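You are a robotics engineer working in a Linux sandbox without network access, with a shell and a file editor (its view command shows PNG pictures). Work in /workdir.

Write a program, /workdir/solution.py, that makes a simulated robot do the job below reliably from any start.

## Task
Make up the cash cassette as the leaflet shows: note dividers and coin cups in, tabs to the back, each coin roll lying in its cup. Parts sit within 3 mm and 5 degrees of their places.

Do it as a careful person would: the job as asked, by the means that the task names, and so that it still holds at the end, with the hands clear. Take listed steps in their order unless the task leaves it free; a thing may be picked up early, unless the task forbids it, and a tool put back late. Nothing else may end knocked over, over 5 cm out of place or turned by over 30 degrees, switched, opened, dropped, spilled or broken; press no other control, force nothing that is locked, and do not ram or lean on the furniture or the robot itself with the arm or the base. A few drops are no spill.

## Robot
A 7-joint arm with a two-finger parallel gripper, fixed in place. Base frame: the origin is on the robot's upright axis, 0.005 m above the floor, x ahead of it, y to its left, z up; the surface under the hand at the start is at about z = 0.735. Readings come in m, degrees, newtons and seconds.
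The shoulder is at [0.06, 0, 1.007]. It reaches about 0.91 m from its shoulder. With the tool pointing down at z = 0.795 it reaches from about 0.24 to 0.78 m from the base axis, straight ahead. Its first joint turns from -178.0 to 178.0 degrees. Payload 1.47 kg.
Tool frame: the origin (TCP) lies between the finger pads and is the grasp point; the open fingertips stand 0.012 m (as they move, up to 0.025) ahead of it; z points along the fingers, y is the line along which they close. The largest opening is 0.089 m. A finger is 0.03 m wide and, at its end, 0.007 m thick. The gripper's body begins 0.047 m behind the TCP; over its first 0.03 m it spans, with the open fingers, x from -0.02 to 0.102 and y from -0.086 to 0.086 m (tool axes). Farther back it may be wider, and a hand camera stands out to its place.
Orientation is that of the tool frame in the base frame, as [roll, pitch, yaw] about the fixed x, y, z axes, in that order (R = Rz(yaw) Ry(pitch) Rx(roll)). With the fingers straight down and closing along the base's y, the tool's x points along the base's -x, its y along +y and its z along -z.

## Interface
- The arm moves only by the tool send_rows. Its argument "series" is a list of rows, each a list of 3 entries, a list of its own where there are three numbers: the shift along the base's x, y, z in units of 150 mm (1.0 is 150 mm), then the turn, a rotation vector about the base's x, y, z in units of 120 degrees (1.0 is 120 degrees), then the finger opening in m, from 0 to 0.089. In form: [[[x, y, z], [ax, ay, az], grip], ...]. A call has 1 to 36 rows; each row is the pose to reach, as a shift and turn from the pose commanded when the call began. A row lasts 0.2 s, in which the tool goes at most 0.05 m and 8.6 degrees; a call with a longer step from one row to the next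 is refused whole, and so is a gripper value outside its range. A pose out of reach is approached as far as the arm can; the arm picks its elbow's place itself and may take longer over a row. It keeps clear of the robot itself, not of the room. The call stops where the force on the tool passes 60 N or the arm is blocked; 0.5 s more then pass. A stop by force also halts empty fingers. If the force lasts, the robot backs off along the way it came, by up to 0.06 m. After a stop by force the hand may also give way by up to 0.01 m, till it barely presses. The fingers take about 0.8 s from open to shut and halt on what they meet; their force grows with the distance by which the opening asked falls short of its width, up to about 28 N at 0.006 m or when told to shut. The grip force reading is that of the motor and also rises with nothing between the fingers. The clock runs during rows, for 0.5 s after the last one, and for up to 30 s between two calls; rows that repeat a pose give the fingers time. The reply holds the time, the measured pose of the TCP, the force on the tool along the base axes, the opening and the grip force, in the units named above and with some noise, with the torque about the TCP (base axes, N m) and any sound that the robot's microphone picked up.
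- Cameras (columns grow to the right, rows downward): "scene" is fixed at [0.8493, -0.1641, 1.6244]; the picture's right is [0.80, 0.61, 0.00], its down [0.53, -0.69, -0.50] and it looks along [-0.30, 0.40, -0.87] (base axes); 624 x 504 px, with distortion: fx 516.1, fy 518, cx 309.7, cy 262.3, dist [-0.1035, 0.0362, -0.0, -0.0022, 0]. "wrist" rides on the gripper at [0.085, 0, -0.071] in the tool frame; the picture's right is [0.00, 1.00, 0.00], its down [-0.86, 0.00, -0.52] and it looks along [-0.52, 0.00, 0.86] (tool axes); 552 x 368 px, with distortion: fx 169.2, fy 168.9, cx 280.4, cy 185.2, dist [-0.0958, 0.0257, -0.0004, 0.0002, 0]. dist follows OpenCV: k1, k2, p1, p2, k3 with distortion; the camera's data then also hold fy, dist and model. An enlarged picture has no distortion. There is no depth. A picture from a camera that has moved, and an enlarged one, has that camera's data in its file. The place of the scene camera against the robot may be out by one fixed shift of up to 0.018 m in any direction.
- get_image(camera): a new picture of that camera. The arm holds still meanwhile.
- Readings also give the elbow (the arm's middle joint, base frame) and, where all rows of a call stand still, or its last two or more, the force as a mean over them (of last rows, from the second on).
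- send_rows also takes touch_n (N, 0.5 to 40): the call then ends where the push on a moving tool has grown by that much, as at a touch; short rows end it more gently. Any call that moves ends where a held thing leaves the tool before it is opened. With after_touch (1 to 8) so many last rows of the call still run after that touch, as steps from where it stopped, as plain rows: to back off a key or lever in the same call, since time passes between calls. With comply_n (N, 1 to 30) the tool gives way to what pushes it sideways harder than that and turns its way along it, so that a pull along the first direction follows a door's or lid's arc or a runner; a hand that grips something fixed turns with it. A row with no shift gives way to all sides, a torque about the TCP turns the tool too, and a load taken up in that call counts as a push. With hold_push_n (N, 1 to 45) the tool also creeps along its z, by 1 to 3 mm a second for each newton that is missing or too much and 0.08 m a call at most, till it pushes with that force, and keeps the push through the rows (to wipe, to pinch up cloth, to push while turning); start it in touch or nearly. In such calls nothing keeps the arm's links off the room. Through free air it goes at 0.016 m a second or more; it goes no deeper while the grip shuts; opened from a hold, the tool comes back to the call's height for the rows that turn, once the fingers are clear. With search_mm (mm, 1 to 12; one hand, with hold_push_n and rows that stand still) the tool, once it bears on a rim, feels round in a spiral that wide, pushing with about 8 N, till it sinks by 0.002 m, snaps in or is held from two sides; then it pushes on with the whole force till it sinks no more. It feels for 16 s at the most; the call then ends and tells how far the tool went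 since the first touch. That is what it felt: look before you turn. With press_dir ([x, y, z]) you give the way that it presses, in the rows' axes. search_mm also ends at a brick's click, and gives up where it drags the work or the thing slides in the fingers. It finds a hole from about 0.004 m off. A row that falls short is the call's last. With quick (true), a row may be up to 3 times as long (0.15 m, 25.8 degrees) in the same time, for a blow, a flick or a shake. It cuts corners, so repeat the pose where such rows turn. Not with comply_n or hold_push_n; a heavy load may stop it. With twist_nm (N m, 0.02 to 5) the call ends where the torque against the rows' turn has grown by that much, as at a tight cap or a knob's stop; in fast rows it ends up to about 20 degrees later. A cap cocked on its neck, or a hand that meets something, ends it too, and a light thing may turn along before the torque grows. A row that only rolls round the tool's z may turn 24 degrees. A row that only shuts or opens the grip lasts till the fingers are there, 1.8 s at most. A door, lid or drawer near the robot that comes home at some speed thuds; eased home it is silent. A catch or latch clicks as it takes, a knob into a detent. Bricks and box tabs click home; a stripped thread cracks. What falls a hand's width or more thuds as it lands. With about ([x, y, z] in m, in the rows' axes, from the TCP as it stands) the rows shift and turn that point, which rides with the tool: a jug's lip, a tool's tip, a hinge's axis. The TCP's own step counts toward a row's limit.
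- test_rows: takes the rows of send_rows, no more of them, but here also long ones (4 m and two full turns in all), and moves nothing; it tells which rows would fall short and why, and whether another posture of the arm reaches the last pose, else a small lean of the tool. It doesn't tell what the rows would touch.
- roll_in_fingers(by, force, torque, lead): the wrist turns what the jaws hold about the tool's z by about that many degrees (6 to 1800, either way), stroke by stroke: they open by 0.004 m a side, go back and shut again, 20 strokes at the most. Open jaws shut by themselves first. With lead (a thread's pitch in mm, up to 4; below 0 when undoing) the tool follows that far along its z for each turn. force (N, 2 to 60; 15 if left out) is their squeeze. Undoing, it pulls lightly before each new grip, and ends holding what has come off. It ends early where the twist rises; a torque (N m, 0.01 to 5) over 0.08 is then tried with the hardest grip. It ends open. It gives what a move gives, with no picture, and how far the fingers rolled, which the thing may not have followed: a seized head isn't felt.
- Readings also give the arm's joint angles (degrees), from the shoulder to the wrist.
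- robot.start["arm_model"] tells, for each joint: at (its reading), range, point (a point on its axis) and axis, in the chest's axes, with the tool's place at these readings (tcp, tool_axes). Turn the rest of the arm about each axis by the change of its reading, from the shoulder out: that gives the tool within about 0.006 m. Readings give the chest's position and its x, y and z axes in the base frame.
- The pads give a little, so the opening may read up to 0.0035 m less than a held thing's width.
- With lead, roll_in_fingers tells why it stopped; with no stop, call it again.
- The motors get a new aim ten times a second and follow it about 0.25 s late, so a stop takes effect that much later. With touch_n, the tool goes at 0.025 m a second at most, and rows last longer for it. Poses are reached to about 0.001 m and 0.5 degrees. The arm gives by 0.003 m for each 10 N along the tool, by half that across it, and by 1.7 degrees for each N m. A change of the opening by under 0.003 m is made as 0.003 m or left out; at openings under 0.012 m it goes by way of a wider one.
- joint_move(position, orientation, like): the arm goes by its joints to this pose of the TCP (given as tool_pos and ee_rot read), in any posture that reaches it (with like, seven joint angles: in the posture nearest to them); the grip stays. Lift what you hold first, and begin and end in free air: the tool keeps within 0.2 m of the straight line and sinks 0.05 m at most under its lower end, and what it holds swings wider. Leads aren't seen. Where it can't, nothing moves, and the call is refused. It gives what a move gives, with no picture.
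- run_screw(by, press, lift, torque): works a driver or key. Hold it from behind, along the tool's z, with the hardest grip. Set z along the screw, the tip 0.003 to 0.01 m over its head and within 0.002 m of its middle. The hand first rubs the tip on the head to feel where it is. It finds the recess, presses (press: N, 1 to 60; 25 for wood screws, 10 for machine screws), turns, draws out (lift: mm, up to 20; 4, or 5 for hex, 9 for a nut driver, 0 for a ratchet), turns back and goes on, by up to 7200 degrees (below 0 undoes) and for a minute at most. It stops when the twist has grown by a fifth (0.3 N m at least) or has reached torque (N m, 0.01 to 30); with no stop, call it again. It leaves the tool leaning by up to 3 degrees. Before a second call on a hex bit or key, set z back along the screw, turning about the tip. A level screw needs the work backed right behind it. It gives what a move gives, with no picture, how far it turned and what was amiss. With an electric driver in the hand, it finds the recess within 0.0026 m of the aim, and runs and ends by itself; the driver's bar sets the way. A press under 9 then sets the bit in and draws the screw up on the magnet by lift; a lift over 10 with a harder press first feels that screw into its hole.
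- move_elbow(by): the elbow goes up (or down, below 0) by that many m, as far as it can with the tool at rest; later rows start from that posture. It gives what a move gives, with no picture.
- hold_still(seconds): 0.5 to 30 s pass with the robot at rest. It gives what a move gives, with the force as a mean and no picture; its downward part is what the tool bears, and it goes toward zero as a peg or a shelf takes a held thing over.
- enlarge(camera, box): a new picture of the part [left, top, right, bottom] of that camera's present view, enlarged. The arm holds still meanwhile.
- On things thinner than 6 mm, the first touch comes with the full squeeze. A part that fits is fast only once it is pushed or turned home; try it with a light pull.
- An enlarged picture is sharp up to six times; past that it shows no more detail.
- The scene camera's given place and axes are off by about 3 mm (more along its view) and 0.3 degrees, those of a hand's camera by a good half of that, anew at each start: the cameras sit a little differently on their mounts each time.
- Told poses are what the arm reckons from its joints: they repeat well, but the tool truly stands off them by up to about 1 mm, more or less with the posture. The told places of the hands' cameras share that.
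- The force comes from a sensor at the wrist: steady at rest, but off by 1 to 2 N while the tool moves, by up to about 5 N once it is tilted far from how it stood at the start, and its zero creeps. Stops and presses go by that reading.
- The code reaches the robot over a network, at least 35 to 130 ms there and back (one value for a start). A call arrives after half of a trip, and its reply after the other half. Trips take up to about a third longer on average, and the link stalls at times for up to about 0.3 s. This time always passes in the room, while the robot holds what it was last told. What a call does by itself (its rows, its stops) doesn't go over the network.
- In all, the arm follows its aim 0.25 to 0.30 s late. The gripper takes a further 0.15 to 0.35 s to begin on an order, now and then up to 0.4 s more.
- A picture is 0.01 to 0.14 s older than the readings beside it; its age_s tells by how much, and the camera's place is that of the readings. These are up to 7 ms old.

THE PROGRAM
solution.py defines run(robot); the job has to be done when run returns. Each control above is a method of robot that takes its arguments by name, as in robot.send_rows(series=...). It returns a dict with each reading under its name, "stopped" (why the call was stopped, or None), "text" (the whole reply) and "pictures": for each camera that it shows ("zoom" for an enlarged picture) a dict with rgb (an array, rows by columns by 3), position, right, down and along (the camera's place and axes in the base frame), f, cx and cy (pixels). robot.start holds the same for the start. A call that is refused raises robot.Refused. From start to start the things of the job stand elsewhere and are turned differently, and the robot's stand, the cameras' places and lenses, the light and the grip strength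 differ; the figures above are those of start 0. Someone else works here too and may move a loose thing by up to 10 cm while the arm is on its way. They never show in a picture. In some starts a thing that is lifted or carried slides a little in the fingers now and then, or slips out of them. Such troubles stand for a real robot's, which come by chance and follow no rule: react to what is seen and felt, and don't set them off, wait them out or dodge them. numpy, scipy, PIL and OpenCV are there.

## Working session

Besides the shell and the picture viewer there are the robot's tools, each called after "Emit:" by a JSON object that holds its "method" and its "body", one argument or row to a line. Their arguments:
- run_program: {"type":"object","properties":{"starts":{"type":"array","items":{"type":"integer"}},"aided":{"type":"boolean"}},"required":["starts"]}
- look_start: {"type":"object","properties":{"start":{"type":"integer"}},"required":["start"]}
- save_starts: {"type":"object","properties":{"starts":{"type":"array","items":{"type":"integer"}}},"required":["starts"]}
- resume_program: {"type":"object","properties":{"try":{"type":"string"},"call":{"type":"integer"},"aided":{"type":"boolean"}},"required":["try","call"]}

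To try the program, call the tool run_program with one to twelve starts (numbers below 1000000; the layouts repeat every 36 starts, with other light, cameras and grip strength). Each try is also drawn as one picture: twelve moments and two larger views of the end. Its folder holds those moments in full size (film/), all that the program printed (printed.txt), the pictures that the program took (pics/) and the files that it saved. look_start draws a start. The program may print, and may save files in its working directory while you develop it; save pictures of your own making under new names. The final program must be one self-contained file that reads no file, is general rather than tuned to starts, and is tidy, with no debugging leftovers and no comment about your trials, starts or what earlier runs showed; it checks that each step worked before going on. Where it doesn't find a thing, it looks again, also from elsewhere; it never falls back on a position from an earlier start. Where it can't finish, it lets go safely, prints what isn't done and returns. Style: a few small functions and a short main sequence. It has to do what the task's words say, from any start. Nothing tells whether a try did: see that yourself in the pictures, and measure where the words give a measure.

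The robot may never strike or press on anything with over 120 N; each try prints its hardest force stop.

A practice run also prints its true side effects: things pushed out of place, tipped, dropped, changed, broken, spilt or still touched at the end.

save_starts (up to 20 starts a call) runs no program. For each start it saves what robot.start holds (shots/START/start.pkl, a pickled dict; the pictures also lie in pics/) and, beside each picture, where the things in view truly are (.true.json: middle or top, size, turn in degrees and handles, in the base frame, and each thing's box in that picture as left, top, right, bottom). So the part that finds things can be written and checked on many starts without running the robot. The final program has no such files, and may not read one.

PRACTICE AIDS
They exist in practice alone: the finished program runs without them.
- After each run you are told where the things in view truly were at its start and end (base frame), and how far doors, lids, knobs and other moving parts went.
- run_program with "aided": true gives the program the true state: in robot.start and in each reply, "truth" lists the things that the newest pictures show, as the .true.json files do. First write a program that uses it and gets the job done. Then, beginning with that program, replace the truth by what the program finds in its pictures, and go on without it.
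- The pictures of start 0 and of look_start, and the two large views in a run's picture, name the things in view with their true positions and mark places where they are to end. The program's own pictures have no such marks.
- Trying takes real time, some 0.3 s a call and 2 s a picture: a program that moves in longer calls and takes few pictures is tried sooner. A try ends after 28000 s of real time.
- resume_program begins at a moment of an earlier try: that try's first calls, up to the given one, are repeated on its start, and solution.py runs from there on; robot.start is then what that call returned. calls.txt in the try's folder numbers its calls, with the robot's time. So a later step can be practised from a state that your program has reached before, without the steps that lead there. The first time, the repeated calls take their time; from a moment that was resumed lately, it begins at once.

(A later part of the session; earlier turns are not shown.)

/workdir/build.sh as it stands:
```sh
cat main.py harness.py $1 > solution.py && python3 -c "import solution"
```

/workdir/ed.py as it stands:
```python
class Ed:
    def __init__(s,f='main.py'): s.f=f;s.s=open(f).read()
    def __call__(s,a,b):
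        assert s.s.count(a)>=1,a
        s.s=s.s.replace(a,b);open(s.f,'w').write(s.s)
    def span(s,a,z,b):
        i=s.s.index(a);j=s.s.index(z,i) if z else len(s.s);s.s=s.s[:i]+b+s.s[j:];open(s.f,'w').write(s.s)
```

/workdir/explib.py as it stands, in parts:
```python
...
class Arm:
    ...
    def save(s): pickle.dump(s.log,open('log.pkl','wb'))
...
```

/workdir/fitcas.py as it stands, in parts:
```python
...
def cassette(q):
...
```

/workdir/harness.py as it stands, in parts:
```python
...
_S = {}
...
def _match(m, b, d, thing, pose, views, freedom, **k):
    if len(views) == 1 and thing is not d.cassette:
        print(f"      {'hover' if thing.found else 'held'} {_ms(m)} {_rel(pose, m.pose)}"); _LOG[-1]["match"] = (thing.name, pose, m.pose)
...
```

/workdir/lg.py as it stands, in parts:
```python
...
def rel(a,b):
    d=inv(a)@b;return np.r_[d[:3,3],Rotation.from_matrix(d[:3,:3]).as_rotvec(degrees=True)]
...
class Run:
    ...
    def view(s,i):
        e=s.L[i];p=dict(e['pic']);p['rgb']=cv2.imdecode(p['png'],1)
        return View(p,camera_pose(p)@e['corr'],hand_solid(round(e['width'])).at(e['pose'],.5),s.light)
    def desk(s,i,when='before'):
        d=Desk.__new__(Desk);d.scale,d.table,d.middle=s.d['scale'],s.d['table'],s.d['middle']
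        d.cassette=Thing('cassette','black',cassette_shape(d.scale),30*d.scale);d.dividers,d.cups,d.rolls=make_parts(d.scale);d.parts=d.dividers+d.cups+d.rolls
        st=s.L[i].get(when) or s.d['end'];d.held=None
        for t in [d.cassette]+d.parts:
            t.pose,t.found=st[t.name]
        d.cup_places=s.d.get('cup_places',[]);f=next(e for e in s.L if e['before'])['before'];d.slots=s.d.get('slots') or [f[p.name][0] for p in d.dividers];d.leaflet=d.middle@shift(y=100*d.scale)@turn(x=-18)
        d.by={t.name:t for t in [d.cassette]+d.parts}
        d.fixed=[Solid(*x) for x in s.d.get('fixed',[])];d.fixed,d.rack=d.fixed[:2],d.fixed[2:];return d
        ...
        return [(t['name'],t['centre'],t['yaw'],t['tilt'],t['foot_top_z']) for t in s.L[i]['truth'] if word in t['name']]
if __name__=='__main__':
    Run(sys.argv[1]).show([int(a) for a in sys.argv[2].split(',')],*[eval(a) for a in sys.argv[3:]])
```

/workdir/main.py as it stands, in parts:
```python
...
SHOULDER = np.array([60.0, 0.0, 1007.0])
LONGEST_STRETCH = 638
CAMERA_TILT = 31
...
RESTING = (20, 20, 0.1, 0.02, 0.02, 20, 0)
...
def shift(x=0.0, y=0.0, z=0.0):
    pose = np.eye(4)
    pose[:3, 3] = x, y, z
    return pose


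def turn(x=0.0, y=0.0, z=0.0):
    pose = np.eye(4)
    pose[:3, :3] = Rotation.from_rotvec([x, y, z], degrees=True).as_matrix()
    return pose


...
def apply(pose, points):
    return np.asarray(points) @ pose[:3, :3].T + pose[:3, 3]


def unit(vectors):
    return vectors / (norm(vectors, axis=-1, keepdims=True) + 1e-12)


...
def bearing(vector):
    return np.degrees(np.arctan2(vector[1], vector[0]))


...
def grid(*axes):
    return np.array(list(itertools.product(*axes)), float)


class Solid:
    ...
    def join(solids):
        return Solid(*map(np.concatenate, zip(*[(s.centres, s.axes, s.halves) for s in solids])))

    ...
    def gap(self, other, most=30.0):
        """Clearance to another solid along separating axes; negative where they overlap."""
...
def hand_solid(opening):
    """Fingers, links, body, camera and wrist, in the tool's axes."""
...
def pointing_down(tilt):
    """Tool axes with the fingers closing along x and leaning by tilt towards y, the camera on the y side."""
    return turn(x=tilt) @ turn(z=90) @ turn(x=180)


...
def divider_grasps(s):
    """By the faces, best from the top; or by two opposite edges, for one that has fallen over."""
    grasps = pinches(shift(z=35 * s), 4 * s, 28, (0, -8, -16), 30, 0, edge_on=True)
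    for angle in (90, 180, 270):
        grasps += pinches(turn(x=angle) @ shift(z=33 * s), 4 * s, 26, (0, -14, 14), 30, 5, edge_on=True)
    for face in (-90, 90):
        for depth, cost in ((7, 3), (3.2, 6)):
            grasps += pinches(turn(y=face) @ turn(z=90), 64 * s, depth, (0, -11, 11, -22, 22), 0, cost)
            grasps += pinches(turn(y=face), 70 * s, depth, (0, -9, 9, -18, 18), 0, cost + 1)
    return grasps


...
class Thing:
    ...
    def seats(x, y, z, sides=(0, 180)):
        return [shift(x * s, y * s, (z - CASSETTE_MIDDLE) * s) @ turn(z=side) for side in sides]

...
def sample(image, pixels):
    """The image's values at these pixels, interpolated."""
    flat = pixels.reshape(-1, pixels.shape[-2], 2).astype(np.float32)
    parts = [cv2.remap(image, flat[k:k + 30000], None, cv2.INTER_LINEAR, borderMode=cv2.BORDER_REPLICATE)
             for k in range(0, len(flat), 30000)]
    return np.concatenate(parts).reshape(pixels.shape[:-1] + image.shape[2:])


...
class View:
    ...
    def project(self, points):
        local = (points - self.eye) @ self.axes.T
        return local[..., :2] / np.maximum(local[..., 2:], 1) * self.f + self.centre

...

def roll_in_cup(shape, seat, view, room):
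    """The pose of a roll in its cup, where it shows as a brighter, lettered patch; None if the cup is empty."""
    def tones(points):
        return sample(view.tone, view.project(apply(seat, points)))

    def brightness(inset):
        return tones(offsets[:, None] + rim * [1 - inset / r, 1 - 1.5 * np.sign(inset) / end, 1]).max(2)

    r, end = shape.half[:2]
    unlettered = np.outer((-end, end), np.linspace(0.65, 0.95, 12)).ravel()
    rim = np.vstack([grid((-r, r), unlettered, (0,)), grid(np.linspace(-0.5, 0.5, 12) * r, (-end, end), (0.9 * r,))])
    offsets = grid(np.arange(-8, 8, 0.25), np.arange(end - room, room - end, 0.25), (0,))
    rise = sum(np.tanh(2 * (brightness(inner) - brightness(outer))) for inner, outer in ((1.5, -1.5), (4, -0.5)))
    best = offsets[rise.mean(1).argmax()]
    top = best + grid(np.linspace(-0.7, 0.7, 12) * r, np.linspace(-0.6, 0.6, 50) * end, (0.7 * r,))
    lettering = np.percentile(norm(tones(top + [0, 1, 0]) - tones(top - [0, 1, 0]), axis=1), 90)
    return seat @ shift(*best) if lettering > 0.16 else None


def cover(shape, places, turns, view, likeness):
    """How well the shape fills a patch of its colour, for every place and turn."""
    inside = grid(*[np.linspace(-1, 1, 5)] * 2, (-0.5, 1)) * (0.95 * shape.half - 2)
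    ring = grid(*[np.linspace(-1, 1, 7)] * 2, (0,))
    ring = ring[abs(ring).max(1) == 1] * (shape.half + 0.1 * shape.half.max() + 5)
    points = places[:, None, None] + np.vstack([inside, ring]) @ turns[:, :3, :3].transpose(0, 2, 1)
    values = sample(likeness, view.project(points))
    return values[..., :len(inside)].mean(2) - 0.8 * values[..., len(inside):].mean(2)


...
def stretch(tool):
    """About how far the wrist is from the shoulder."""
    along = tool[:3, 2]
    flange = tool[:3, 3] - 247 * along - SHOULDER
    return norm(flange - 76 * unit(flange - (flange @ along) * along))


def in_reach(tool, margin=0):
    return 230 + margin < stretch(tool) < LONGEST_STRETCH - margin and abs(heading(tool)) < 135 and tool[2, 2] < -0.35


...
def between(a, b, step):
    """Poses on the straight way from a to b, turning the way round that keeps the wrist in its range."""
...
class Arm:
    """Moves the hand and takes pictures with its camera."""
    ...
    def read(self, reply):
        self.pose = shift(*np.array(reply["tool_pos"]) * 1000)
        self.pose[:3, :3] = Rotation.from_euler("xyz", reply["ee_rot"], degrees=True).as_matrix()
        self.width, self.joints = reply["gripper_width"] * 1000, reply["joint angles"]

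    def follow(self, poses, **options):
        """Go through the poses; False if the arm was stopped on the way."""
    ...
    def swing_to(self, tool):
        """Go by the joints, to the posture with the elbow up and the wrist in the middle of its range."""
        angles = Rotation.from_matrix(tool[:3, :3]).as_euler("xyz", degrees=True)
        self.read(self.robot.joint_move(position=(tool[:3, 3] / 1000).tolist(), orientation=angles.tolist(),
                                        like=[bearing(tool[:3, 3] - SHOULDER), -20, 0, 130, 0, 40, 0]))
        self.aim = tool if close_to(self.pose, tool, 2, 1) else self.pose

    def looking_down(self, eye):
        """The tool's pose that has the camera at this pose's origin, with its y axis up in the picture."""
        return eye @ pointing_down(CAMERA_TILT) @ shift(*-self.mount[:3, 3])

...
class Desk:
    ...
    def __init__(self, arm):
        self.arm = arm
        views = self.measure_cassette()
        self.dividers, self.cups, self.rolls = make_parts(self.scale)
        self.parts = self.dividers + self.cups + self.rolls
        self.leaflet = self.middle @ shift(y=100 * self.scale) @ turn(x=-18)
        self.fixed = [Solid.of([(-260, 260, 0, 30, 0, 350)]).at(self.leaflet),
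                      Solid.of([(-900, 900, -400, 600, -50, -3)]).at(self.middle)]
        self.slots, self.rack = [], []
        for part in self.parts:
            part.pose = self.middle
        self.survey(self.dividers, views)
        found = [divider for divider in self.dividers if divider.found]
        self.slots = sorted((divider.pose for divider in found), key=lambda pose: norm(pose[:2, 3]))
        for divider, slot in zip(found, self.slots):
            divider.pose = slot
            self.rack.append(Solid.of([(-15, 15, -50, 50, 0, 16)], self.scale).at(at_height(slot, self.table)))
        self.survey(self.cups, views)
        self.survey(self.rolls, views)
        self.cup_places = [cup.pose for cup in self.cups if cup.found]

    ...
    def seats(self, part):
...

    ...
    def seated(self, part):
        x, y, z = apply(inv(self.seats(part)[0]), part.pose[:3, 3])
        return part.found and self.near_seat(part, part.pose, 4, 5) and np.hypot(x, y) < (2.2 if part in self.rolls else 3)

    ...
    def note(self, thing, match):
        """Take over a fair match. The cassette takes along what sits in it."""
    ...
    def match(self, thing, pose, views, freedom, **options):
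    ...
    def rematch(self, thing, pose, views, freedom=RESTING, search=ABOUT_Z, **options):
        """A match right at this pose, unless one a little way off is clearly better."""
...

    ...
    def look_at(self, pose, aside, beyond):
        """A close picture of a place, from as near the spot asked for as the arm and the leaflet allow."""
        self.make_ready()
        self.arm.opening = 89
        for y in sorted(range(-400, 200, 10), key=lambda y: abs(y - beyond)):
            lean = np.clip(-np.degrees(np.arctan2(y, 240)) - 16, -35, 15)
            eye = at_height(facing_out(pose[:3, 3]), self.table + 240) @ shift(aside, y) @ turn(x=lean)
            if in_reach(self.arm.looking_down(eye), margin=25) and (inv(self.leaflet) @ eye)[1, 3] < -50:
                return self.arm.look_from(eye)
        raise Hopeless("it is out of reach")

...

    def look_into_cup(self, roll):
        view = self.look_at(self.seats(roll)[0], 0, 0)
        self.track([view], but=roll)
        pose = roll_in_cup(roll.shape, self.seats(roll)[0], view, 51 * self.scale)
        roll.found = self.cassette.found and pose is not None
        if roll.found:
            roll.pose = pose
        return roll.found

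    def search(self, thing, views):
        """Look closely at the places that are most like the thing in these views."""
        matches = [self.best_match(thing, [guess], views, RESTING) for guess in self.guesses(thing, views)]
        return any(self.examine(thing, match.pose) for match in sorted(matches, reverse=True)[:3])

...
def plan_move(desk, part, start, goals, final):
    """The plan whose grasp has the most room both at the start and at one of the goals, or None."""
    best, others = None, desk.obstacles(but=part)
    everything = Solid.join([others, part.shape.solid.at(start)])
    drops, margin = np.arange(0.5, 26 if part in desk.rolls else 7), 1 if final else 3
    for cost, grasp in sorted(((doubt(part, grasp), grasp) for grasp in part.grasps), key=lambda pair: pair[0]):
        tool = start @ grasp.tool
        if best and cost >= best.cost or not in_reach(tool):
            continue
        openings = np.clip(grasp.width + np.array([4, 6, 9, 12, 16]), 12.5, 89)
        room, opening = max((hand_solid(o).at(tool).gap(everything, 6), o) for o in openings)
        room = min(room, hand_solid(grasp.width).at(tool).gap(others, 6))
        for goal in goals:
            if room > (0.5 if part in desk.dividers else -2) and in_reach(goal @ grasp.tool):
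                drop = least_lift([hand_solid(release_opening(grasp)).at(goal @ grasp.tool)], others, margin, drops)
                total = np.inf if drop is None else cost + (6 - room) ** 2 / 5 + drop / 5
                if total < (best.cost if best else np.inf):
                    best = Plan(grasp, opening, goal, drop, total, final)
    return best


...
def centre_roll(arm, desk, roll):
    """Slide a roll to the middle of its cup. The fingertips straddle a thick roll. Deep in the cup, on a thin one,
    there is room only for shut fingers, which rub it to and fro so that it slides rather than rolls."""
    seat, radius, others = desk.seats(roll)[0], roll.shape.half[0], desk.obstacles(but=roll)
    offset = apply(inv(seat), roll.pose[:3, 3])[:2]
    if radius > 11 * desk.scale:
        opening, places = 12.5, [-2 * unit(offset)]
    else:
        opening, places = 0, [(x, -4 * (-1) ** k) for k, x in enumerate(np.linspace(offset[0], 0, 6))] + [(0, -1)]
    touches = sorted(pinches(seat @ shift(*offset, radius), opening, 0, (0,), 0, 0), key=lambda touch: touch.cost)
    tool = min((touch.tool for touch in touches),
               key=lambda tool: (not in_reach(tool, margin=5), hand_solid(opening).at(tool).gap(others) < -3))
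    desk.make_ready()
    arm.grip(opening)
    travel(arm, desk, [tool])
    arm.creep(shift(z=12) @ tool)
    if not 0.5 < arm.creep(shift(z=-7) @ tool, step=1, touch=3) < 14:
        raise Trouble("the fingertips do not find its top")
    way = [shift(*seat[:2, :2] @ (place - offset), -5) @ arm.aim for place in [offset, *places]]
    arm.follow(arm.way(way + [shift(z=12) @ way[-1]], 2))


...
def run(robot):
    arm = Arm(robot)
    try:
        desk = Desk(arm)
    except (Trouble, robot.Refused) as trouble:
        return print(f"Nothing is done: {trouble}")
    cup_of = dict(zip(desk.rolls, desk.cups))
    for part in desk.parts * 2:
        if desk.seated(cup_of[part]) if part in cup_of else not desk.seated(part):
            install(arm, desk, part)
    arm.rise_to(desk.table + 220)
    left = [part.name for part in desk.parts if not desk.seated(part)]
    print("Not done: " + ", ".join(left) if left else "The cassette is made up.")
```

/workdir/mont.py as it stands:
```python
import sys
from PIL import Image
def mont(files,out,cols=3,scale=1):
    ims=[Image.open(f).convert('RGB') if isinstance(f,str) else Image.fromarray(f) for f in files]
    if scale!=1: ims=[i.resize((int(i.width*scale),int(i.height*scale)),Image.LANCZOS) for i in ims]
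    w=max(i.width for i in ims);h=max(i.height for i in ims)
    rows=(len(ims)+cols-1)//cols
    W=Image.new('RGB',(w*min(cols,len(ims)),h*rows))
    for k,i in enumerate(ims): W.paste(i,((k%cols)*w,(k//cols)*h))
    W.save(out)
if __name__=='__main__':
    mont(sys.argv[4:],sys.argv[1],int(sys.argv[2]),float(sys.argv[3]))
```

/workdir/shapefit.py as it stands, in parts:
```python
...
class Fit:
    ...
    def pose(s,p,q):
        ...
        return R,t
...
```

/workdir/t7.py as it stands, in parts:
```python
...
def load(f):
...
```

```bash
cd /workdir && export OMP_NUM_THREADS=1 && cat > t25.py <<'EOF'
from lg import *
import json,os
seen={}
for r in sorted(glob.glob('runs/0[12]*/log.pkl')):
    n=int(r.split('start')[1].split('/')[0])
    if n in seen: continue
    R=Run(r[5:-8])
    if len(R.L)<12: continue
    d=R.desk(8)
    f=lambda p:min(stretch(p.pose@g.tool) for g in p.grasps[:66 if p in d.dividers else None])
    T={t['name']:t for t in json.load(open(f'shots/{n%36}/pics/000_scene.true.json'))} if 0 else None
    seen[n]=(n%36,round(d.scale,2),round(max(map(f,d.dividers))),round(max(map(f,d.cups))),d.cassette.pose[:2,3].round().astype(int).tolist())
for n,v in sorted(seen.items(),key=lambda x:x[1]): print(n,*v,end=' | ')
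print()
t=json.load(open('shots/1/pics/000_scene.true.json'));print(str(t)[:600])
for k in range(36):
    o={}
    for c in('scene','wrist'):
        t=json.load(open(f'shots/{k}/pics/000_{c}.true.json'));t=t if isinstance(t,list) else t['things']
        o.update({x['name']:x for x in t})
    print(k,[round(norm(np.array(x['centre'][:2])*1000-[60,0])) for n,x in o.items() if 'divider' in n or 'fifty cent coin cup' in n],end=' ')
EOF
python3 t25.py; grep -h "out of reach" runs/*/printed.txt | cut -c1-330 | sort | uniq | head -5
```

```text
108 0 1.01 616 566 [586, 375] | 109 1 1.04 644 555 [591, 383] | 38 2 1.03 620 555 [518, 468] | 110 2 1.03 621 557 [520, 468] | 111 3 1.06 613 540 [575, 336] | 112 4 0.95 614 593 [602, 313] | 41 5 0.93 622 539 [612, 372] | 113 5 0.93 623 540 [613, 370] | 114 6 0.92 600 552 [589, 358] | 43 7 1.07 615 580 [479, 482] | 115 7 1.07 618 582 [481, 483] | 116 8 0.97 608 548 [625, 280] | 44 8 0.97 610 549 [625, 282] | 45 9 1.06 613 568 [554, 390] | 117 9 1.07 613 568 [554, 389] | 46 10 1.07 610 547 [498, 456] | 47 11 1.05 628 593 [631, 249] | 48 12 1.0 624 564 [650, 222] | 50 14 0.95 618 605 [517, 466] | 51 15 1.01 620 562 [637, 307] | 52 16 1.08 615 563 [619, 270] | 53 17 1.04 612 548 [600, 319] | 55 19 0.95 613 544 [609, 335] | 56 20 0.96 611 594 [670, 231] | 57 21 0.95 611 553 [594, 339] | 58 22 0.98 604 512 [640, 291] | 59 23 0.96 614 583 [490, 422] | 60 24 0.97 593 595 [533, 426] | 61 25 0.97 591 586 [449, 480] | 100 28 1.06 610 534 [565, 394] | 101 29 1.05 626 549 [484, 489] | 102 30 0.95 611 543 [600, 312] | 103 31 0.93 557 567 [506, 468] | 104 32 1.03 615 569 [470, 526] | 105 33 1.0 605 626 [538, 389] | 106 34 0.95 593 516 [599, 251] | 107 35 1.02 604 558 [591, 314] | 
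{'time_s': 0.0, 'things': [{'name': 'cash cassette', 'centre': [0.591, 0.381, 0.771], 'size': [0.438, 0.202, 0.058], 'yaw': -41.0, 'tilt': 0, 'foot_top_z': [0.742, 0.801], 'box': [133, 175, 301, 352]}, {'name': 'two euro coin cup', 'centre': [0.404, 0.58, 0.767], 'size': [0.048, 0.112, 0.05], 'yaw': -43.0, 'tilt': 0, 'foot_top_z': [0.742, 0.792], 'box': [128, 335, 210, 386]}, {'name': 'two euro coin roll', 'centre': [0.401, 0.239, 0.756], 'size': [0.027, 0.058, 0.027], 'yaw': -36.0, 'tilt': 0, 'foot_top_z': [0.742, 0.769], 'box': [333, 277, 365, 294]}, {'name': 'one euro coin cup', 'centre': [
0 [825] 1 [807] 2 [819] 3 [811] 4 [855] 5 [801] 6 [788] 7 [833] 8 [799] 9 [830] 10 [800] 11 [861] 12 [809] 13 [765] 14 [857] 15 [832] 16 [802] 17 [807] 18 [858] 19 [800] 20 [855] 21 [791] 22 [760] 23 [832] 24 [832] 25 [841] 26 [797] 27 [782] 28 [789] 29 [811] 30 [799] 31 [814] 32 [824] 33 [864] 34 [775] 35 [808]     TEXT ['out of reach, approached as far as the arm can: row 1 (row 1: joint 6 at its end (1 is at the shoulder); short by 0.008 m and 3.0 degrees)']
    TEXT ['out of reach, approached as far as the arm can: row 1 (row 1: joint 6 at its end (1 is at the shoulder); short by 0.01 m and 0.0 degrees)']
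    TEXT ['out of reach, approached as far as the arm can: row 1 (row 1: joint 6 at its end (1 is at the shoulder); short by 0.01 m and 1.0 degrees)']
    TEXT ['out of reach, approached as far as the arm can: row 1 (row 1: joint 6 at its end (1 is at the shoulder); short by 0.011 m and 0.0 degrees)']
    TEXT ['out of reach, approached as far as the arm can: row 1 (row 1: joint 6 at its end (1 is at the shoulder); short by 0.012 m and 4.0 degrees)']
```

```bash
cd /workdir && export OMP_NUM_THREADS=1 && python3 - <<'EOF'
from lg import *
ims=[]
for r,i in (('112',124),('110',128)):
    R=Run('021_start'+r);v=R.view(i);d=R.desk(i,'after');c=v.project(d.by[R.L[i]['part']].pose[:3,3]).astype(int)
    im=np.clip(cv2.imdecode(R.L[i]['pic']['png'],1)*1.4,0,255).astype(np.uint8)[c[1]-70:c[1]+70,c[0]-130:c[0]+130]
    ims.append(cv2.resize(im,None,fx=3,fy=3,interpolation=cv2.INTER_CUBIC))
mont(ims,'v/a.png',2)
EOF
```

```text
(no output)
```

View /workdir/v/a.png

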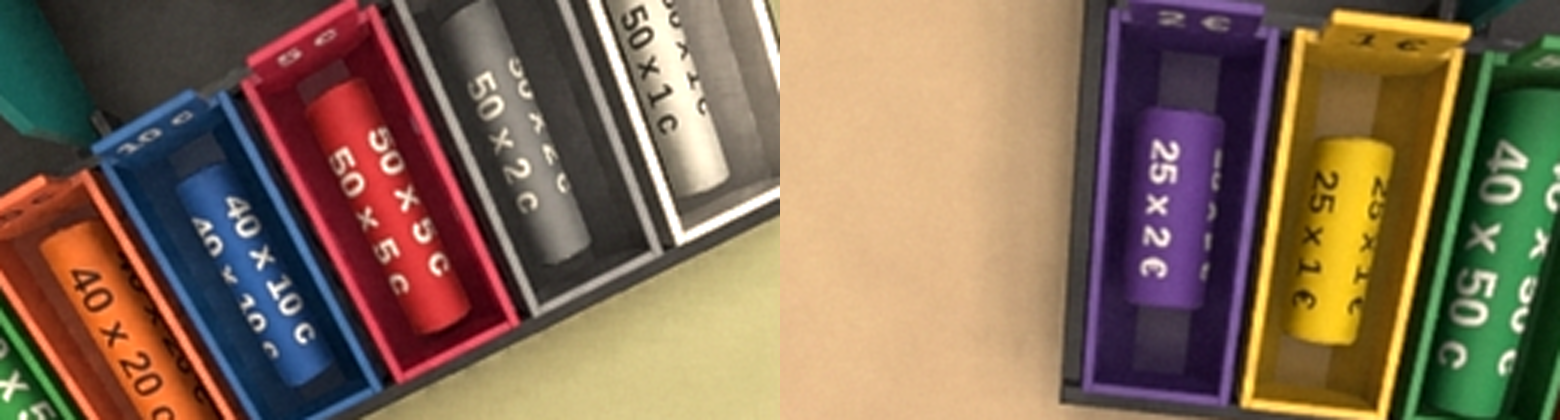

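```bash
cd /workdir && export OMP_NUM_THREADS=1 && cat > t26.py <<'EOF'
from lg import *
import re
def incups(r):
    R=Run(r);out=[]
    for l in open(R.dir+'/printed.txt'):
        if ' PIC ' in l: pic=int(l.split()[2])
        if l.startswith('INCUP'): out.append((pic,l[6:l.index('roll')+4],'True' in l))
    return R,out
def rect(R,i,name,k=4):
    v=R.view(i);d=R.desk(i,'after');p=d.by[name];seat=d.seats(p)[0];r,e=p.shape.half[:2]
    P=grid(np.arange(60,-60,-1/k),np.arange(-27,27,1/k),(.5*r,))[:,[1,0,2]].reshape(120*k,-1,3)
    im=sample(v.rgb,v.project(apply(seat,P)));im=np.clip(im*230/np.percentile(im,99),0,255).astype(np.uint8)
    q=roll_in_cup(p.shape,seat,v,51*d.scale)
    if q is not None:
        q=inv(seat)@q;c=apply(q,[(-r,-e,0),(r,-e,0),(r,e,0),(-r,e,0)])
        for x,y,_ in c: cv2.circle(im,(int((x+27)*k),int((60-y)*k)),1,(0,255,255),-1)
        cv2.putText(im,f'{i} {q[0,3]:.1f} {q[1,3]:.1f} {bearing(q[:3,0]):.1f}',(3,14),0,.5,(255,255,0))
    return im
if __name__=='__main__':
    ims=[]
    for a in sys.argv[1:]:
        r,n=a.split(':');R,L=incups(r);ims+=[rect(R,i,m) for i,m,_ in L if m.startswith(n)]
    mont(ims,'v/a.png',8)
EOF
python3 t26.py "021_start110:2 euro"
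```

```text
(no output)
```

View /workdir/v/a.png

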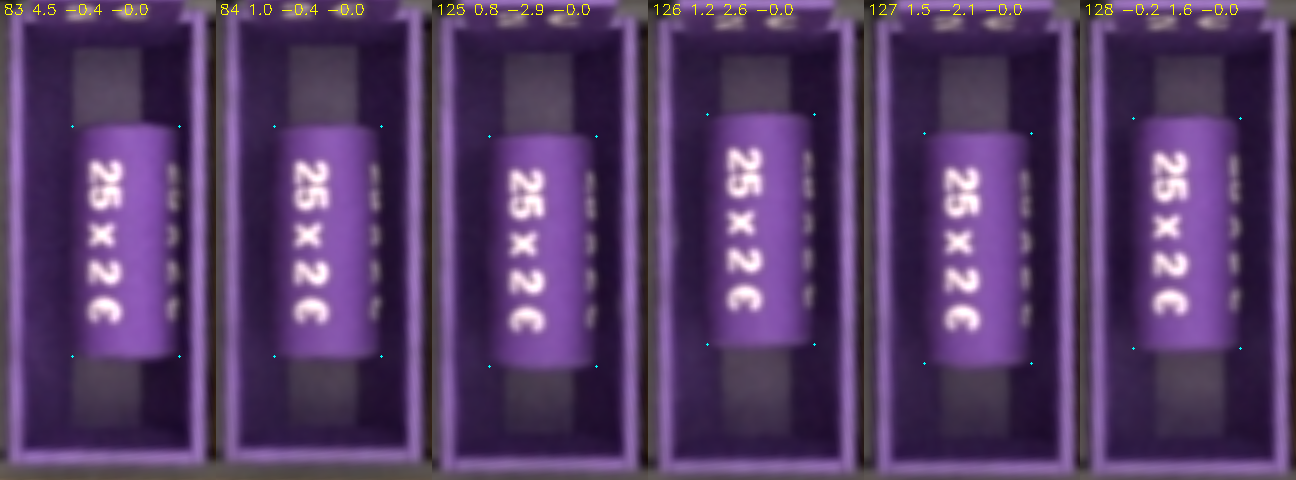

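```bash
cd /workdir && export OMP_NUM_THREADS=1 && grep -A3 "PIC \(8[2-4]\|12[2-9]\|13[0-2]\) " runs/021_start110/printed.txt | grep "PIC\|cassette\|INCUP" | cut -c1-110; grep DESK runs/021*/printed.txt | cut -c10-90; python3 - <<'EOF'
import json
for k in range(10):
    t=json.load(open(f'shots/{k}/pics/000_scene.true.json'))['things'][0];print(k,t['size'],t['foot_top_z'],end=' | ')
EOF
python3 lg.py 021_start110 84,125 2 2
```

```text
  #314 PIC 82 pose-aim [ 0.5 -0.1 -0.6  0.  -0.   0. ]
      note cassette 0.80/1.00 [-0.  -1.4  0.   0.  -0.  -0. ]  
  #320 PIC 83 pose-aim [-0.1  0.3 -0.4  0.1 -0.1  0.1]
  #328 PIC 84 pose-aim [ 0.1  0.4  0.   0.  -0.2 -0. ]
  #493 PIC 122 pose-aim [ 0.2  0.5 -0.4  0.2 -0.2  0. ]
      note cassette 0.79/1.00 [-0.5  0.4 -0.1  0.   0.  -0.1]  
  #499 PIC 123 pose-aim [ 0.1  0.4 -0.4  0.2 -0.1  0. ]
      track cassette 0.81/1.00 [ 0.2 -0.3 -0.   0.  -0.   0.1] 
INCUP 1 cent roll True [ 4.8 -1.7] true None
  #509 PIC 124 pose-aim [-0.4  0.2 -0.4  0.1 -0.  -0. ]
      track cassette 0.77/1.00 [ 0.2 -0.1 -0.1  0.   0.  -0.1] 
INCUP 1 cent roll True [ 1.  -0.7] true None
  #511 PIC 125 pose-aim [-0.1  0.6 -0.1 -0.  -0.  -0.3]
INCUP 2 euro roll True [ 0.8 -2.9] true None
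  #519 PIC 126 pose-aim [ 0.5  0.   0.  -0.2 -0.3  0.2]
INCUP 2 euro roll True [1.2 2.6] true None
  #527 PIC 127 pose-aim [ 0.2  0.3 -0.1  0.   0.1  0.2]
INCUP 2 euro roll True [ 1.5 -2.1] true None
  #535 PIC 128 pose-aim [ 0.7 -0.3  0.1  0.3  0.3  0. ]
INCUP 2 euro roll True [-0.2  1.6] true None
  #537 PIC 129 pose-aim [ 0.5 -1.2 -0.3  0.3  0.2 -0. ]
      track cassette 0.81/1.00 [ 0.1 -0.7  0.   0.   0.   0.2] 
INCUP 1 euro roll True [ 0.5 -1.5] true None
  #539 PIC 130 pose-aim [ 0.6 -0.8 -0.   0.3  0.1 -0. ]
      track cassette 0.81/1.00 [ 0.   0.6  0.   0.  -0.  -0. ] 
INCUP 50 cent roll True [ 0.5 -0.7] true None
  #541 PIC 131 pose-aim [ 0.5 -0.8 -0.2  0.3  0.   0. ]
      track cassette 0.82/1.00 [-0.2 -0.2 -0.   0.  -0.   0. ] 
INCUP 20 cent roll True [0.8 0.8] true None
  #543 PIC 132 pose-aim [ 0.6 -0.5  0.2  0.2 -0.1 -0.3]
      track cassette 0.81/1.00 [-0.   0.2  0.   0.  -0.  -0. ] 
INCUP 10 cent roll True [ 0.  -0.7] true None
start108/printed.txt:DESK 1.0123547795957308 733.9368898551463 [ 0.3  1.3 -0.9] [
start109/printed.txt:DESK 1.0381180175734843 743.4813834768745 [-0.7  1.4  3.2] [
start110/printed.txt:DESK 1.0281692313844193 735.7586204764865 [-0.8  1.1  3.6] [
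start111/printed.txt:DESK 1.0582272664770667 744.3328901657198 [-0.5  1.   2.2] [
start112/printed.txt:DESK 0.946234161543494 732.8685381535134 [-1.   1.5  4.3] [4
start113/printed.txt:DESK 0.9284972857860215 737.9944083230506 [ 0.   2.1 -0.2] [
start114/printed.txt:DESK 0.923753727256246 743.5990169291202 [-0.   0.5 -0.5] [3
start115/printed.txt:DESK 1.0698634947298982 747.745435699841 [ 1.3  1.5 -1.5] [4
start116/printed.txt:DESK 0.9688459113595348 742.9500995489648 [0.7 3.1 2.1] [44.
start117/printed.txt:DESK 1.0656391951289887 746.5441067460429 [-0.5  1.6 -2.7] [
0 [0.425, 0.196, 0.057] [0.735, 0.792] | 1 [0.438, 0.202, 0.058] [0.742, 0.801] | 2 [0.431, 0.199, 0.058] [0.737, 0.795] | 3 [0.445, 0.205, 0.059] [0.745, 0.804] | 4 [0.398, 0.184, 0.053] [0.733, 0.786] | 5 [0.39, 0.18, 0.052] [0.738, 0.79] | 6 [0.388, 0.179, 0.052] [0.745, 0.797] | 7 [0.45, 0.208, 0.06] [0.747, 0.807] | 8 [0.408, 0.189, 0.054] [0.743, 0.798] | 9 [0.448, 0.207, 0.06] [0.747, 0.807] | 
```

View /workdir/v/a.png

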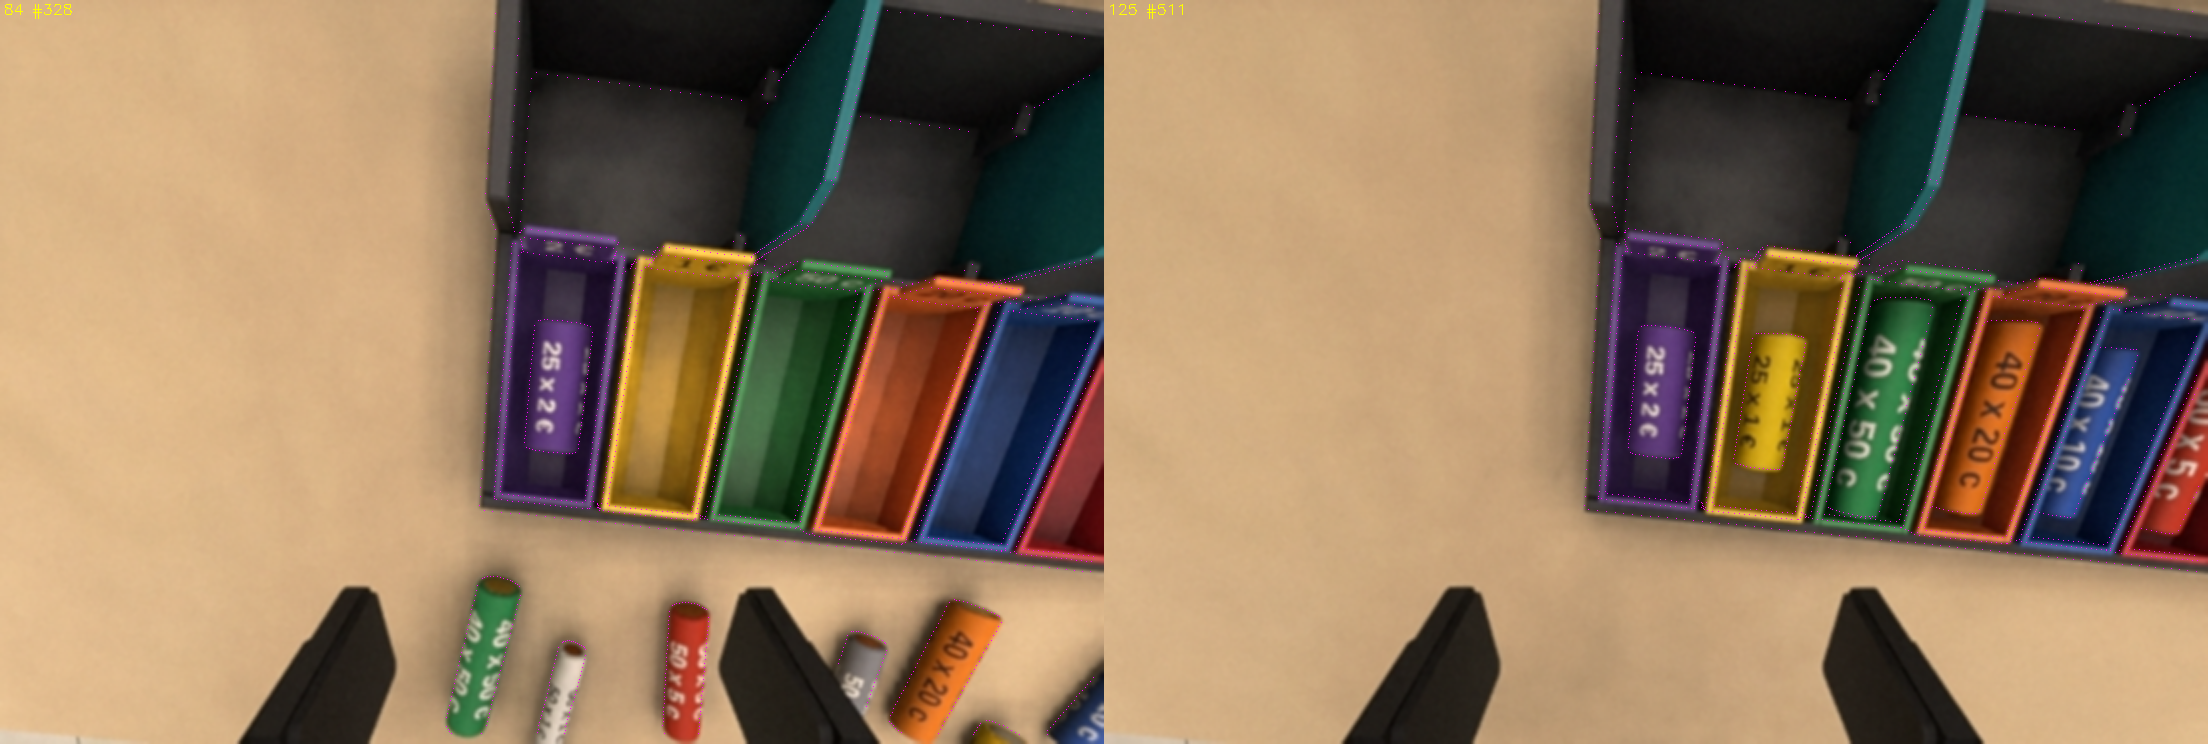

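```bash
cd /workdir && cat > e1.py <<'EOF'
from ed import Ed
rep=Ed('main.py')
rep.span("def roll_in_cup(","def cover(",
'''def roll_in_cup(shape, seat, view, room):
    """A roll's pose against its seat, where it shows as a brighter, lettered patch; None if the cup is empty."""
    def tones(points):
        return sample(view.tone, view.project(apply(seat, points)))

    def brightness(places, inset):
        x, y, z = (rim * [1 - inset / r, 1 - 1.5 * np.sign(inset) / end, 1]).T
        aside, along, skew = places.T[..., None]
        return tones(np.dstack([x + aside - np.radians(skew) * y, y + along, z + 0 * along])).max(2)

    def best_of(places):
        rise = [brightness(places, inner) - brightness(places, outer) for inner, outer in ((1.5, -1.5), (4, -0.5))]
        return places[np.tanh(2 * np.hstack(rise)).mean(1).argmax()]

    r, end = shape.half[:2]
    unlettered = np.outer((-end, end), np.linspace(0.65, 0.95, 12)).ravel()
    rim = np.vstack([grid((-r, r), unlettered, (0,)), grid(np.linspace(-0.5, 0.5, 12) * r, (-end, end), (0.9 * r,))])
    x, y, _ = best_of(grid(np.arange(-8, 8, 0.25), np.arange(end - room, room - end, 0.25), (0,)))
    x, y, angle = best_of(grid(x + np.arange(-3, 3, 0.25), (y,), np.arange(-9, 9.5, 0.5)))
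    top = [x, y, 0] + grid(np.linspace(-0.7, 0.7, 12) * r, np.linspace(-0.6, 0.6, 50) * end, (0.7 * r,))
    lettering = np.percentile(norm(tones(top + [0, 1, 0]) - tones(top - [0, 1, 0]), axis=1), 90)
    return shift(x, y) @ turn(z=angle) if lettering > 0.16 else None


''')
rep.span("    def look_into_cup(self, roll):","    def search(",
'''    def look_into_cup(self, roll):
        """Measure a roll against its cup, from straight above."""
        view, cup = self.look_at(self.seats(roll)[0], 0, 0), self.cup_of[roll]
        self.note(self.cassette, self.rematch(self.cassette, self.cassette.pose, [view]))
        seat = self.match(cup, self.seats(cup)[0], [view], RESTING).pose @ inv(cup.seats[0]) @ roll.seats[0]
        offset = roll_in_cup(roll.shape, seat, view, 51 * self.scale)
        roll.found = self.cassette.found and offset is not None
        if roll.found:
            roll.pose = self.seats(roll)[0] @ offset
        return roll.found

''')
rep("        self.parts = self.dividers + self.cups + self.rolls\n","        self.parts, self.cup_of = self.dividers + self.cups + self.rolls, dict(zip(self.rolls, self.cups))\n")
rep("    cup_of = dict(zip(desk.rolls, desk.cups))\n","")
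rep("desk.seated(cup_of[part]) if part in cup_of else","desk.seated(desk.cup_of[part]) if part in desk.rolls else")
rep("opening, places = 12.5, [-2 * unit(offset)]","opening, places = 12.5, [(-0.5 * offset[0], 0)]")
rep=Ed('lg.py')
rep("d.parts=d.dividers+d.cups+d.rolls","d.parts=d.dividers+d.cups+d.rolls;d.cup_of=dict(zip(d.rolls,d.cups))")
rep=Ed('t26.py')
rep("q=inv(seat)@q;","")
rep=Ed('harness.py')
rep("if len(views) == 1 and thing is not d.cassette:","if len(views) == 1 and thing.name == _S.get('part'):")
EOF
PYTHONPATH=. python3 e1.py; cat > t27.py <<'EOF'
from t26 import *
rows=[]
for r in sys.argv[2:]:
    R,L=incups(r);cnt={}
    for i,n,ok in L:
        d=R.desk(i);p=d.by[n];v=R.view(i);d.look_at=lambda *a:v;c0=d.cassette.pose
        sup=d.rematch(d.cassette,c0,[v]).support
        f=d.look_into_cup(p);cup=d.cup_of[p];m=d.match(cup,d.seats(cup)[0],[v],RESTING);cnt[n]=cnt.get(n,0)+1
        rows.append([int(r[-3:]),i,d.rolls.index(p),cnt[n],f,sup,m.support,*rel(d.seats(cup)[0],m.pose)[[0,1,5]],*rel(d.seats(p)[0],p.pose)[[0,1,5]]])
np.save(sys.argv[1],np.array(rows,float))
EOF
export OMP_NUM_THREADS=1; (python3 t27.py v/r1.npy 021_start{108,109,110,111,112} & python3 t27.py v/r2.npy 021_start{113,114,115,116,117}; wait); python3 - <<'EOF'
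import numpy as np
np.set_printoptions(precision=2,suppress=True,linewidth=200)
A=np.vstack([np.load(f'v/r{k}.npy') for k in(1,2)]);print(len(A),A[:,4].mean(),'cas sup',np.percentile(A[:,5],[0,5,50]),'cup sup',np.percentile(A[:,6],[0,5,50]))
for k in range(8):
    B=A[A[:,2]==k];F=B[B[:,3]==1];print(k,'cup',B[:,7:10].mean(0),B[:,7:10].std(0),abs(B[:,7:10]).max(0),'roll first y',F[:,11].mean().round(2),F[:,11].std().round(2),'skew max',abs(B[:,12]).max(),'cas',B[:,5].min().round(2))
print(A[abs(A[:,12])>2.4][:,[0,1,2,3,10,11,12]]);print(A[(A[:,0]==110)&(A[:,2]==0)][:,7:])
EOF
```

```text
193 1.0 cas sup [0.71 0.73 0.83] cup sup [0.63 0.72 0.91]
0 cup [-0.07  0.01  0.  ] [0.27 0.23 0.15] [0.66 0.69 0.5 ] roll first y -0.24 0.59 skew max 0.9999999999999982 cas 0.73
1 cup [-0.09  0.03  0.07] [0.28 0.26 0.18] [0.74 0.55 0.35] roll first y -0.36 0.73 skew max 2.4999999999999982 cas 0.71
2 cup [0.04 0.1  0.01] [0.29 0.19 0.13] [0.78 0.5  0.35] roll first y -0.21 0.4 skew max 1.0000000000000049 cas 0.72
3 cup [-0.13  0.1  -0.01] [0.3  0.34 0.12] [0.65 0.66 0.32] roll first y -0.56 0.98 skew max 1.0000000000000102 cas 0.71
4 cup [-0.08  0.1   0.05] [0.4  0.29 0.12] [0.68 0.53 0.38] roll first y -0.97 0.88 skew max 1.0000000000000053 cas 0.72
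5 cup [-0.   -0.11  0.14] [0.21 0.26 0.1 ] [0.39 0.69 0.34] roll first y -0.28 0.44 skew max 2.0000000000000036 cas 0.73
6 cup [0.01 0.04 0.06] [0.18 0.17 0.12] [0.38 0.34 0.34] roll first y -0.23 0.81 skew max 1.4999999999999962 cas 0.73
7 cup [ 0.08  0.22 -0.01] [0.28 0.25 0.15] [0.46 0.54 0.32] roll first y -0.68 0.64 skew max 0.5000000000000091 cas 0.72
[[116.   124.     1.     2.     2.    -1.43  -2.5 ]]
[[-0.42 -0.22 -0.04  4.75 -1.15  0.  ]
 [-0.43  0.11  0.05  1.25 -1.9   0.  ]
 [-0.51  0.12  0.04  1.   -2.15 -0.5 ]
 [-0.34 -0.28 -0.01  1.25  3.85  0.  ]
 [ 0.21 -0.69 -0.09  0.75 -0.65  0.  ]
 [ 0.1  -0.42 -0.04 -0.75  3.1   0.  ]]
```

```bash
cd /workdir && export OMP_NUM_THREADS=1 && python3 - <<'EOF'
from t26 import *
R,L=incups('021_start112')
for i,n,ok in L[-8:]:
    d=R.desk(i,'after');p=d.by[n];v=R.view(i)
    print(n,[round(bearing(roll_in_cup(p.shape,d.seats(p)[0]@turn(z=a),v,51*d.scale)[:3,0]),1) for a in(-7,-4,0,4,7)])
EOF
cat > x5.py <<'EOF'
def _exp(robot):
    arm = Arm(robot)
    def at(r): return shift(*SHOULDER[:2], 900) @ turn(z=8 - 90) @ shift(y=r) @ turn(z=39) @ pointing_down(62)
    arm.swing_to(at(700))
    for want in (625, 634, 638, 641, 643, 645, 646, 647, 648, 649, 650, 640):
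        r = min(np.arange(700, 950, 0.2), key=lambda r: abs(stretch(at(r)) - want))
        ok = arm.follow(between(arm.aim, at(r), 5)); robot.hold_still(seconds=0.5); arm.read(robot.last)
        print("REACH", want, ok, round(stretch(arm.pose), 1), arm.joints, (arm.pose - at(r))[:3, 3])
_run = _exp
EOF
sh build.sh x5.py
```

```text
2 euro roll [np.float64(6.0), np.float64(3.5), np.float64(0.0), np.float64(-3.5), np.float64(-6.5)]
1 euro roll [np.float64(7.5), np.float64(5.0), np.float64(1.0), np.float64(-2.5), np.float64(-5.5)]
50 cent roll [np.float64(-1.5), np.float64(4.5), np.float64(1.0), np.float64(-3.0), np.float64(-5.5)]
20 cent roll [np.float64(5.5), np.float64(2.5), np.float64(-1.5), np.float64(-5.5), np.float64(-8.0)]
10 cent roll [np.float64(7.0), np.float64(4.0), np.float64(0.0), np.float64(-4.0), np.float64(-6.5)]
5 cent roll [np.float64(7.0), np.float64(4.0), np.float64(0.5), np.float64(-3.5), np.float64(-6.5)]
2 cent roll [np.float64(6.5), np.float64(4.0), np.float64(0.0), np.float64(-4.0), np.float64(-7.0)]
1 cent roll [np.float64(6.5), np.float64(4.0), np.float64(0.0), np.float64(-4.0), np.float64(-6.5)]
```

Emit:
{"method": "run_program", "body": {
  "starts": [37],
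  "aided": true
}}

```text
start 37: the program ran to its end; ended at 37 s after 26 calls; force stops 0; side effects: none; picture: runs/022_start37/film.png
truly, at the start (base frame, m): cash cassette middle [0.591, 0.381, 0.771], turned -41.0 degrees; two euro coin cup middle [0.404, 0.581, 0.767], turned -42.0 degrees; two euro coin roll middle [0.4, 0.24, 0.756], turned -36.0 degrees; one euro coin cup middle [0.703, 0.113, 0.767], turned -45.0 degrees; one euro coin roll middle [0.546, 0.123, 0.754], turned -24.0 degrees; fifty cent coin cup middle [0.851, 0.159, 0.767], turned -43.0 degrees; fifty cent coin roll middle [0.312, 0.363, 0.755], turned -42.0 degrees; twenty cent coin cup middle [0.194, 0.513, 0.767], turned -47.0 degrees; twenty cent coin roll middle [0.52, 0.208, 0.754], turned -40.0 degrees; ten cent coin cup middle [0.293, 0.629, 0.767], turned -55.0 degrees; ten cent coin roll middle [0.615, 0.119, 0.753], turned -48.0 degrees; five cent coin cup middle [0.299, 0.485, 0.767], turned -56.0 degrees; five cent coin roll middle [0.368, 0.304, 0.753], turned -46.0 degrees; two cent coin cup middle [0.816, 0.225, 0.767], turned -37.0 degrees; two cent coin roll middle [0.469, 0.228, 0.752], turned -49.0 degrees; one cent coin cup middle [0.718, 0.019, 0.767], turned -52.0 degrees
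truly, at the end (base frame, m): cash cassette middle [0.591, 0.381, 0.771], turned -41.0 degrees; two euro coin cup middle [0.404, 0.581, 0.767], turned -42.0 degrees; two euro coin roll middle [0.4, 0.24, 0.756], turned -36.0 degrees; one euro coin cup middle [0.703, 0.113, 0.767], turned -45.0 degrees; one euro coin roll middle [0.546, 0.123, 0.754], turned -24.0 degrees; fifty cent coin cup middle [0.851, 0.159, 0.767], turned -43.0 degrees; fifty cent coin roll middle [0.312, 0.363, 0.755], turned -42.0 degrees; twenty cent coin cup middle [0.194, 0.513, 0.767], turned -47.0 degrees; twenty cent coin roll middle [0.52, 0.208, 0.754], turned -40.0 degrees; ten cent coin cup middle [0.293, 0.629, 0.767], turned -55.0 degrees; ten cent coin roll middle [0.615, 0.119, 0.753], turned -48.0 degrees; five cent coin cup middle [0.299, 0.485, 0.767], turned -56.0 degrees; five cent coin roll middle [0.368, 0.304, 0.753], turned -46.0 degrees; two cent coin cup middle [0.816, 0.225, 0.767], turned -37.0 degrees; two cent coin roll middle [0.469, 0.228, 0.752], turned -49.0 degrees; one cent coin cup middle [0.718, 0.019, 0.767], turned -52.0 degrees
```

```bash
cd /workdir && grep "REACH\|TEXT\|CRASH" runs/022*/printed.txt | cut -c1-220
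```

```text
REACH 625 True 624.8 [-24.0, 77.7, 60.5, 54.3, -5.3, 25.3, -65.7] [-0.3  0.2 -0.1]
REACH 634 True 633.9 [-20.6, 79.6, 60.1, 47.5, -5.3, 28.4, -65.9] [-0.1  0.   0.3]
REACH 638 True 638.7 [-18.6, 80.7, 59.9, 43.2, -5.3, 30.4, -66.0] [ 0.5 -0.5  1.2]
REACH 641 True 641.2 [-17.1, 81.6, 59.8, 40.4, -5.3, 31.5, -66.1] [0.1 0.8 0.1]
REACH 643 True 643.5 [-15.8, 82.4, 59.7, 37.6, -5.2, 32.8, -66.3] [ 0.4  0.2 -0.2]
REACH 645 True 644.7 [-14.8, 82.9, 59.6, 35.5, -5.2, 33.7, -66.3] [-0.4  0.3 -0.2]
REACH 646 True 646.3 [-13.6, 83.6, 59.6, 33.1, -5.2, 34.8, -66.4] [ 0.2  0.6 -0.2]
REACH 647 True 647.7 [-12.1, 84.5, 59.5, 29.8, -5.1, 36.3, -66.6] [0.6 0.8 0.1]
REACH 648 True 647.7 [-12.1, 84.5, 59.5, 29.8, -5.1, 36.3, -66.6] [-0.4  0.6  0.1]
REACH 649 True 648.4 [-7.4, 87.2, 59.3, 19.8, -4.8, 40.8, -67.1] [-0.7  0.4 -0.4]
REACH 650 True 648.8 [-9.3, 86.0, 58.8, 24.0, -4.2, 38.9, -67.1] [-1.3 -0.  -0.6]
REACH 640 True 640.7 [-16.7, 80.1, 56.3, 41.1, 0.1, 31.1, -68.3] [0.5 0.4 0. ]
```

```bash
cd /workdir && cat > e1.py <<'EOF'
from ed import Ed
rep=Ed('main.py')
rep("LONGEST_STRETCH = 638","LONGEST_STRETCH = 645")
rep("4 * s, 28, (0, -8, -16), 30, 0","4 * s, 28, (0, -8, -16, -23), 30, 0")
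rep("in_reach(self.arm.looking_down(eye), margin=25)","in_reach(self.arm.looking_down(eye), margin=30)")
rep("(2.2 if part in self.rolls else 3)","(2 if part in self.rolls else 3)")
rep("""        room = min(room, hand_solid(grasp.width).at(tool).gap(others, 6))
""","""        room = min(room, hand_solid(grasp.width).at(tool).gap(others, 6))
        cost += (6 - room) ** 2 / 5 + (not in_reach(tool, margin=5))
""")
rep("cost + (6 - room) ** 2 / 5 + drop / 5","cost + drop / 5")
EOF
PYTHONPATH=. python3 e1.py; cat > t28.py <<'EOF'
import glob,re,numpy as np
for f in sorted(glob.glob('runs/0*/printed.txt')):
    if f[5:8] in('018','019') or f[5:8]<'009': continue
    out=[];part='';g0=89;t0=0;p0=np.zeros(3)
    for l in open(f):
        if l.startswith('=='): part=l[3:].rsplit(' ',1)[0].strip()
        m=re.search(r' t=([\d.]+) p=\[(.*?)\].* g=([-\d.]+)',l)
        if m:
            t,p,g=float(m[1]),np.array(m[2].split(),float),float(m[3])
            if 'n=1 ' in l and g<g0-3: t0,p0=t,p
            g0=g
        if 'left the tool' in l and 'TEXT' in l: out.append(f'{part} {t-t0:.0f}s h{p[2]-p0[2]:.0f} d{np.linalg.norm((p-p0)[:2]):.0f}')
    if out: print(f[5:-12],'; '.join(out))
EOF
python3 t28.py; sh build.sh
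```

```text
009_start43 2 euro cup 2s h76 d97
009_start48 note divider 2 2s h66 d53
010_start48 note divider 3 3s h64 d1
012_start52 1 cent cup 5s h75 d106
012_start58 1 cent cup 2s h21 d0; 2 cent roll 1s h23 d0
013_start58 note divider 2 5s h62 d143; note divider 3 2s h36 d0; 20 cent cup 3s h67 d0; 2 cent cup 3s h87 d0; note divider 2 10s h39 d34
013_start59 1 euro cup 2s h22 d1; 50 cent roll 3s h68 d0; 10 cent roll 5s h59 d104
013_start60 2 euro cup 2s h22 d0
013_start61 note divider 3 6s h65 d334; 50 cent roll 1s h26 d0
020_start101 5 cent cup 4s h100 d0
020_start103 20 cent cup 3s h80 d1; 20 cent cup 2s h21 d0
020_start104 50 cent roll 3s h86 d1
020_start105 1 euro roll 1s h26 d0
020_start107 note divider 2 7s h75 d412; note divider 2 1s h15 d0; 1 cent roll 2s h22 d1
021_start108 2 cent cup 5s h102 d114
021_start109 10 cent roll 3s h76 d0
021_start110 2 euro cup 3s h76 d0
```

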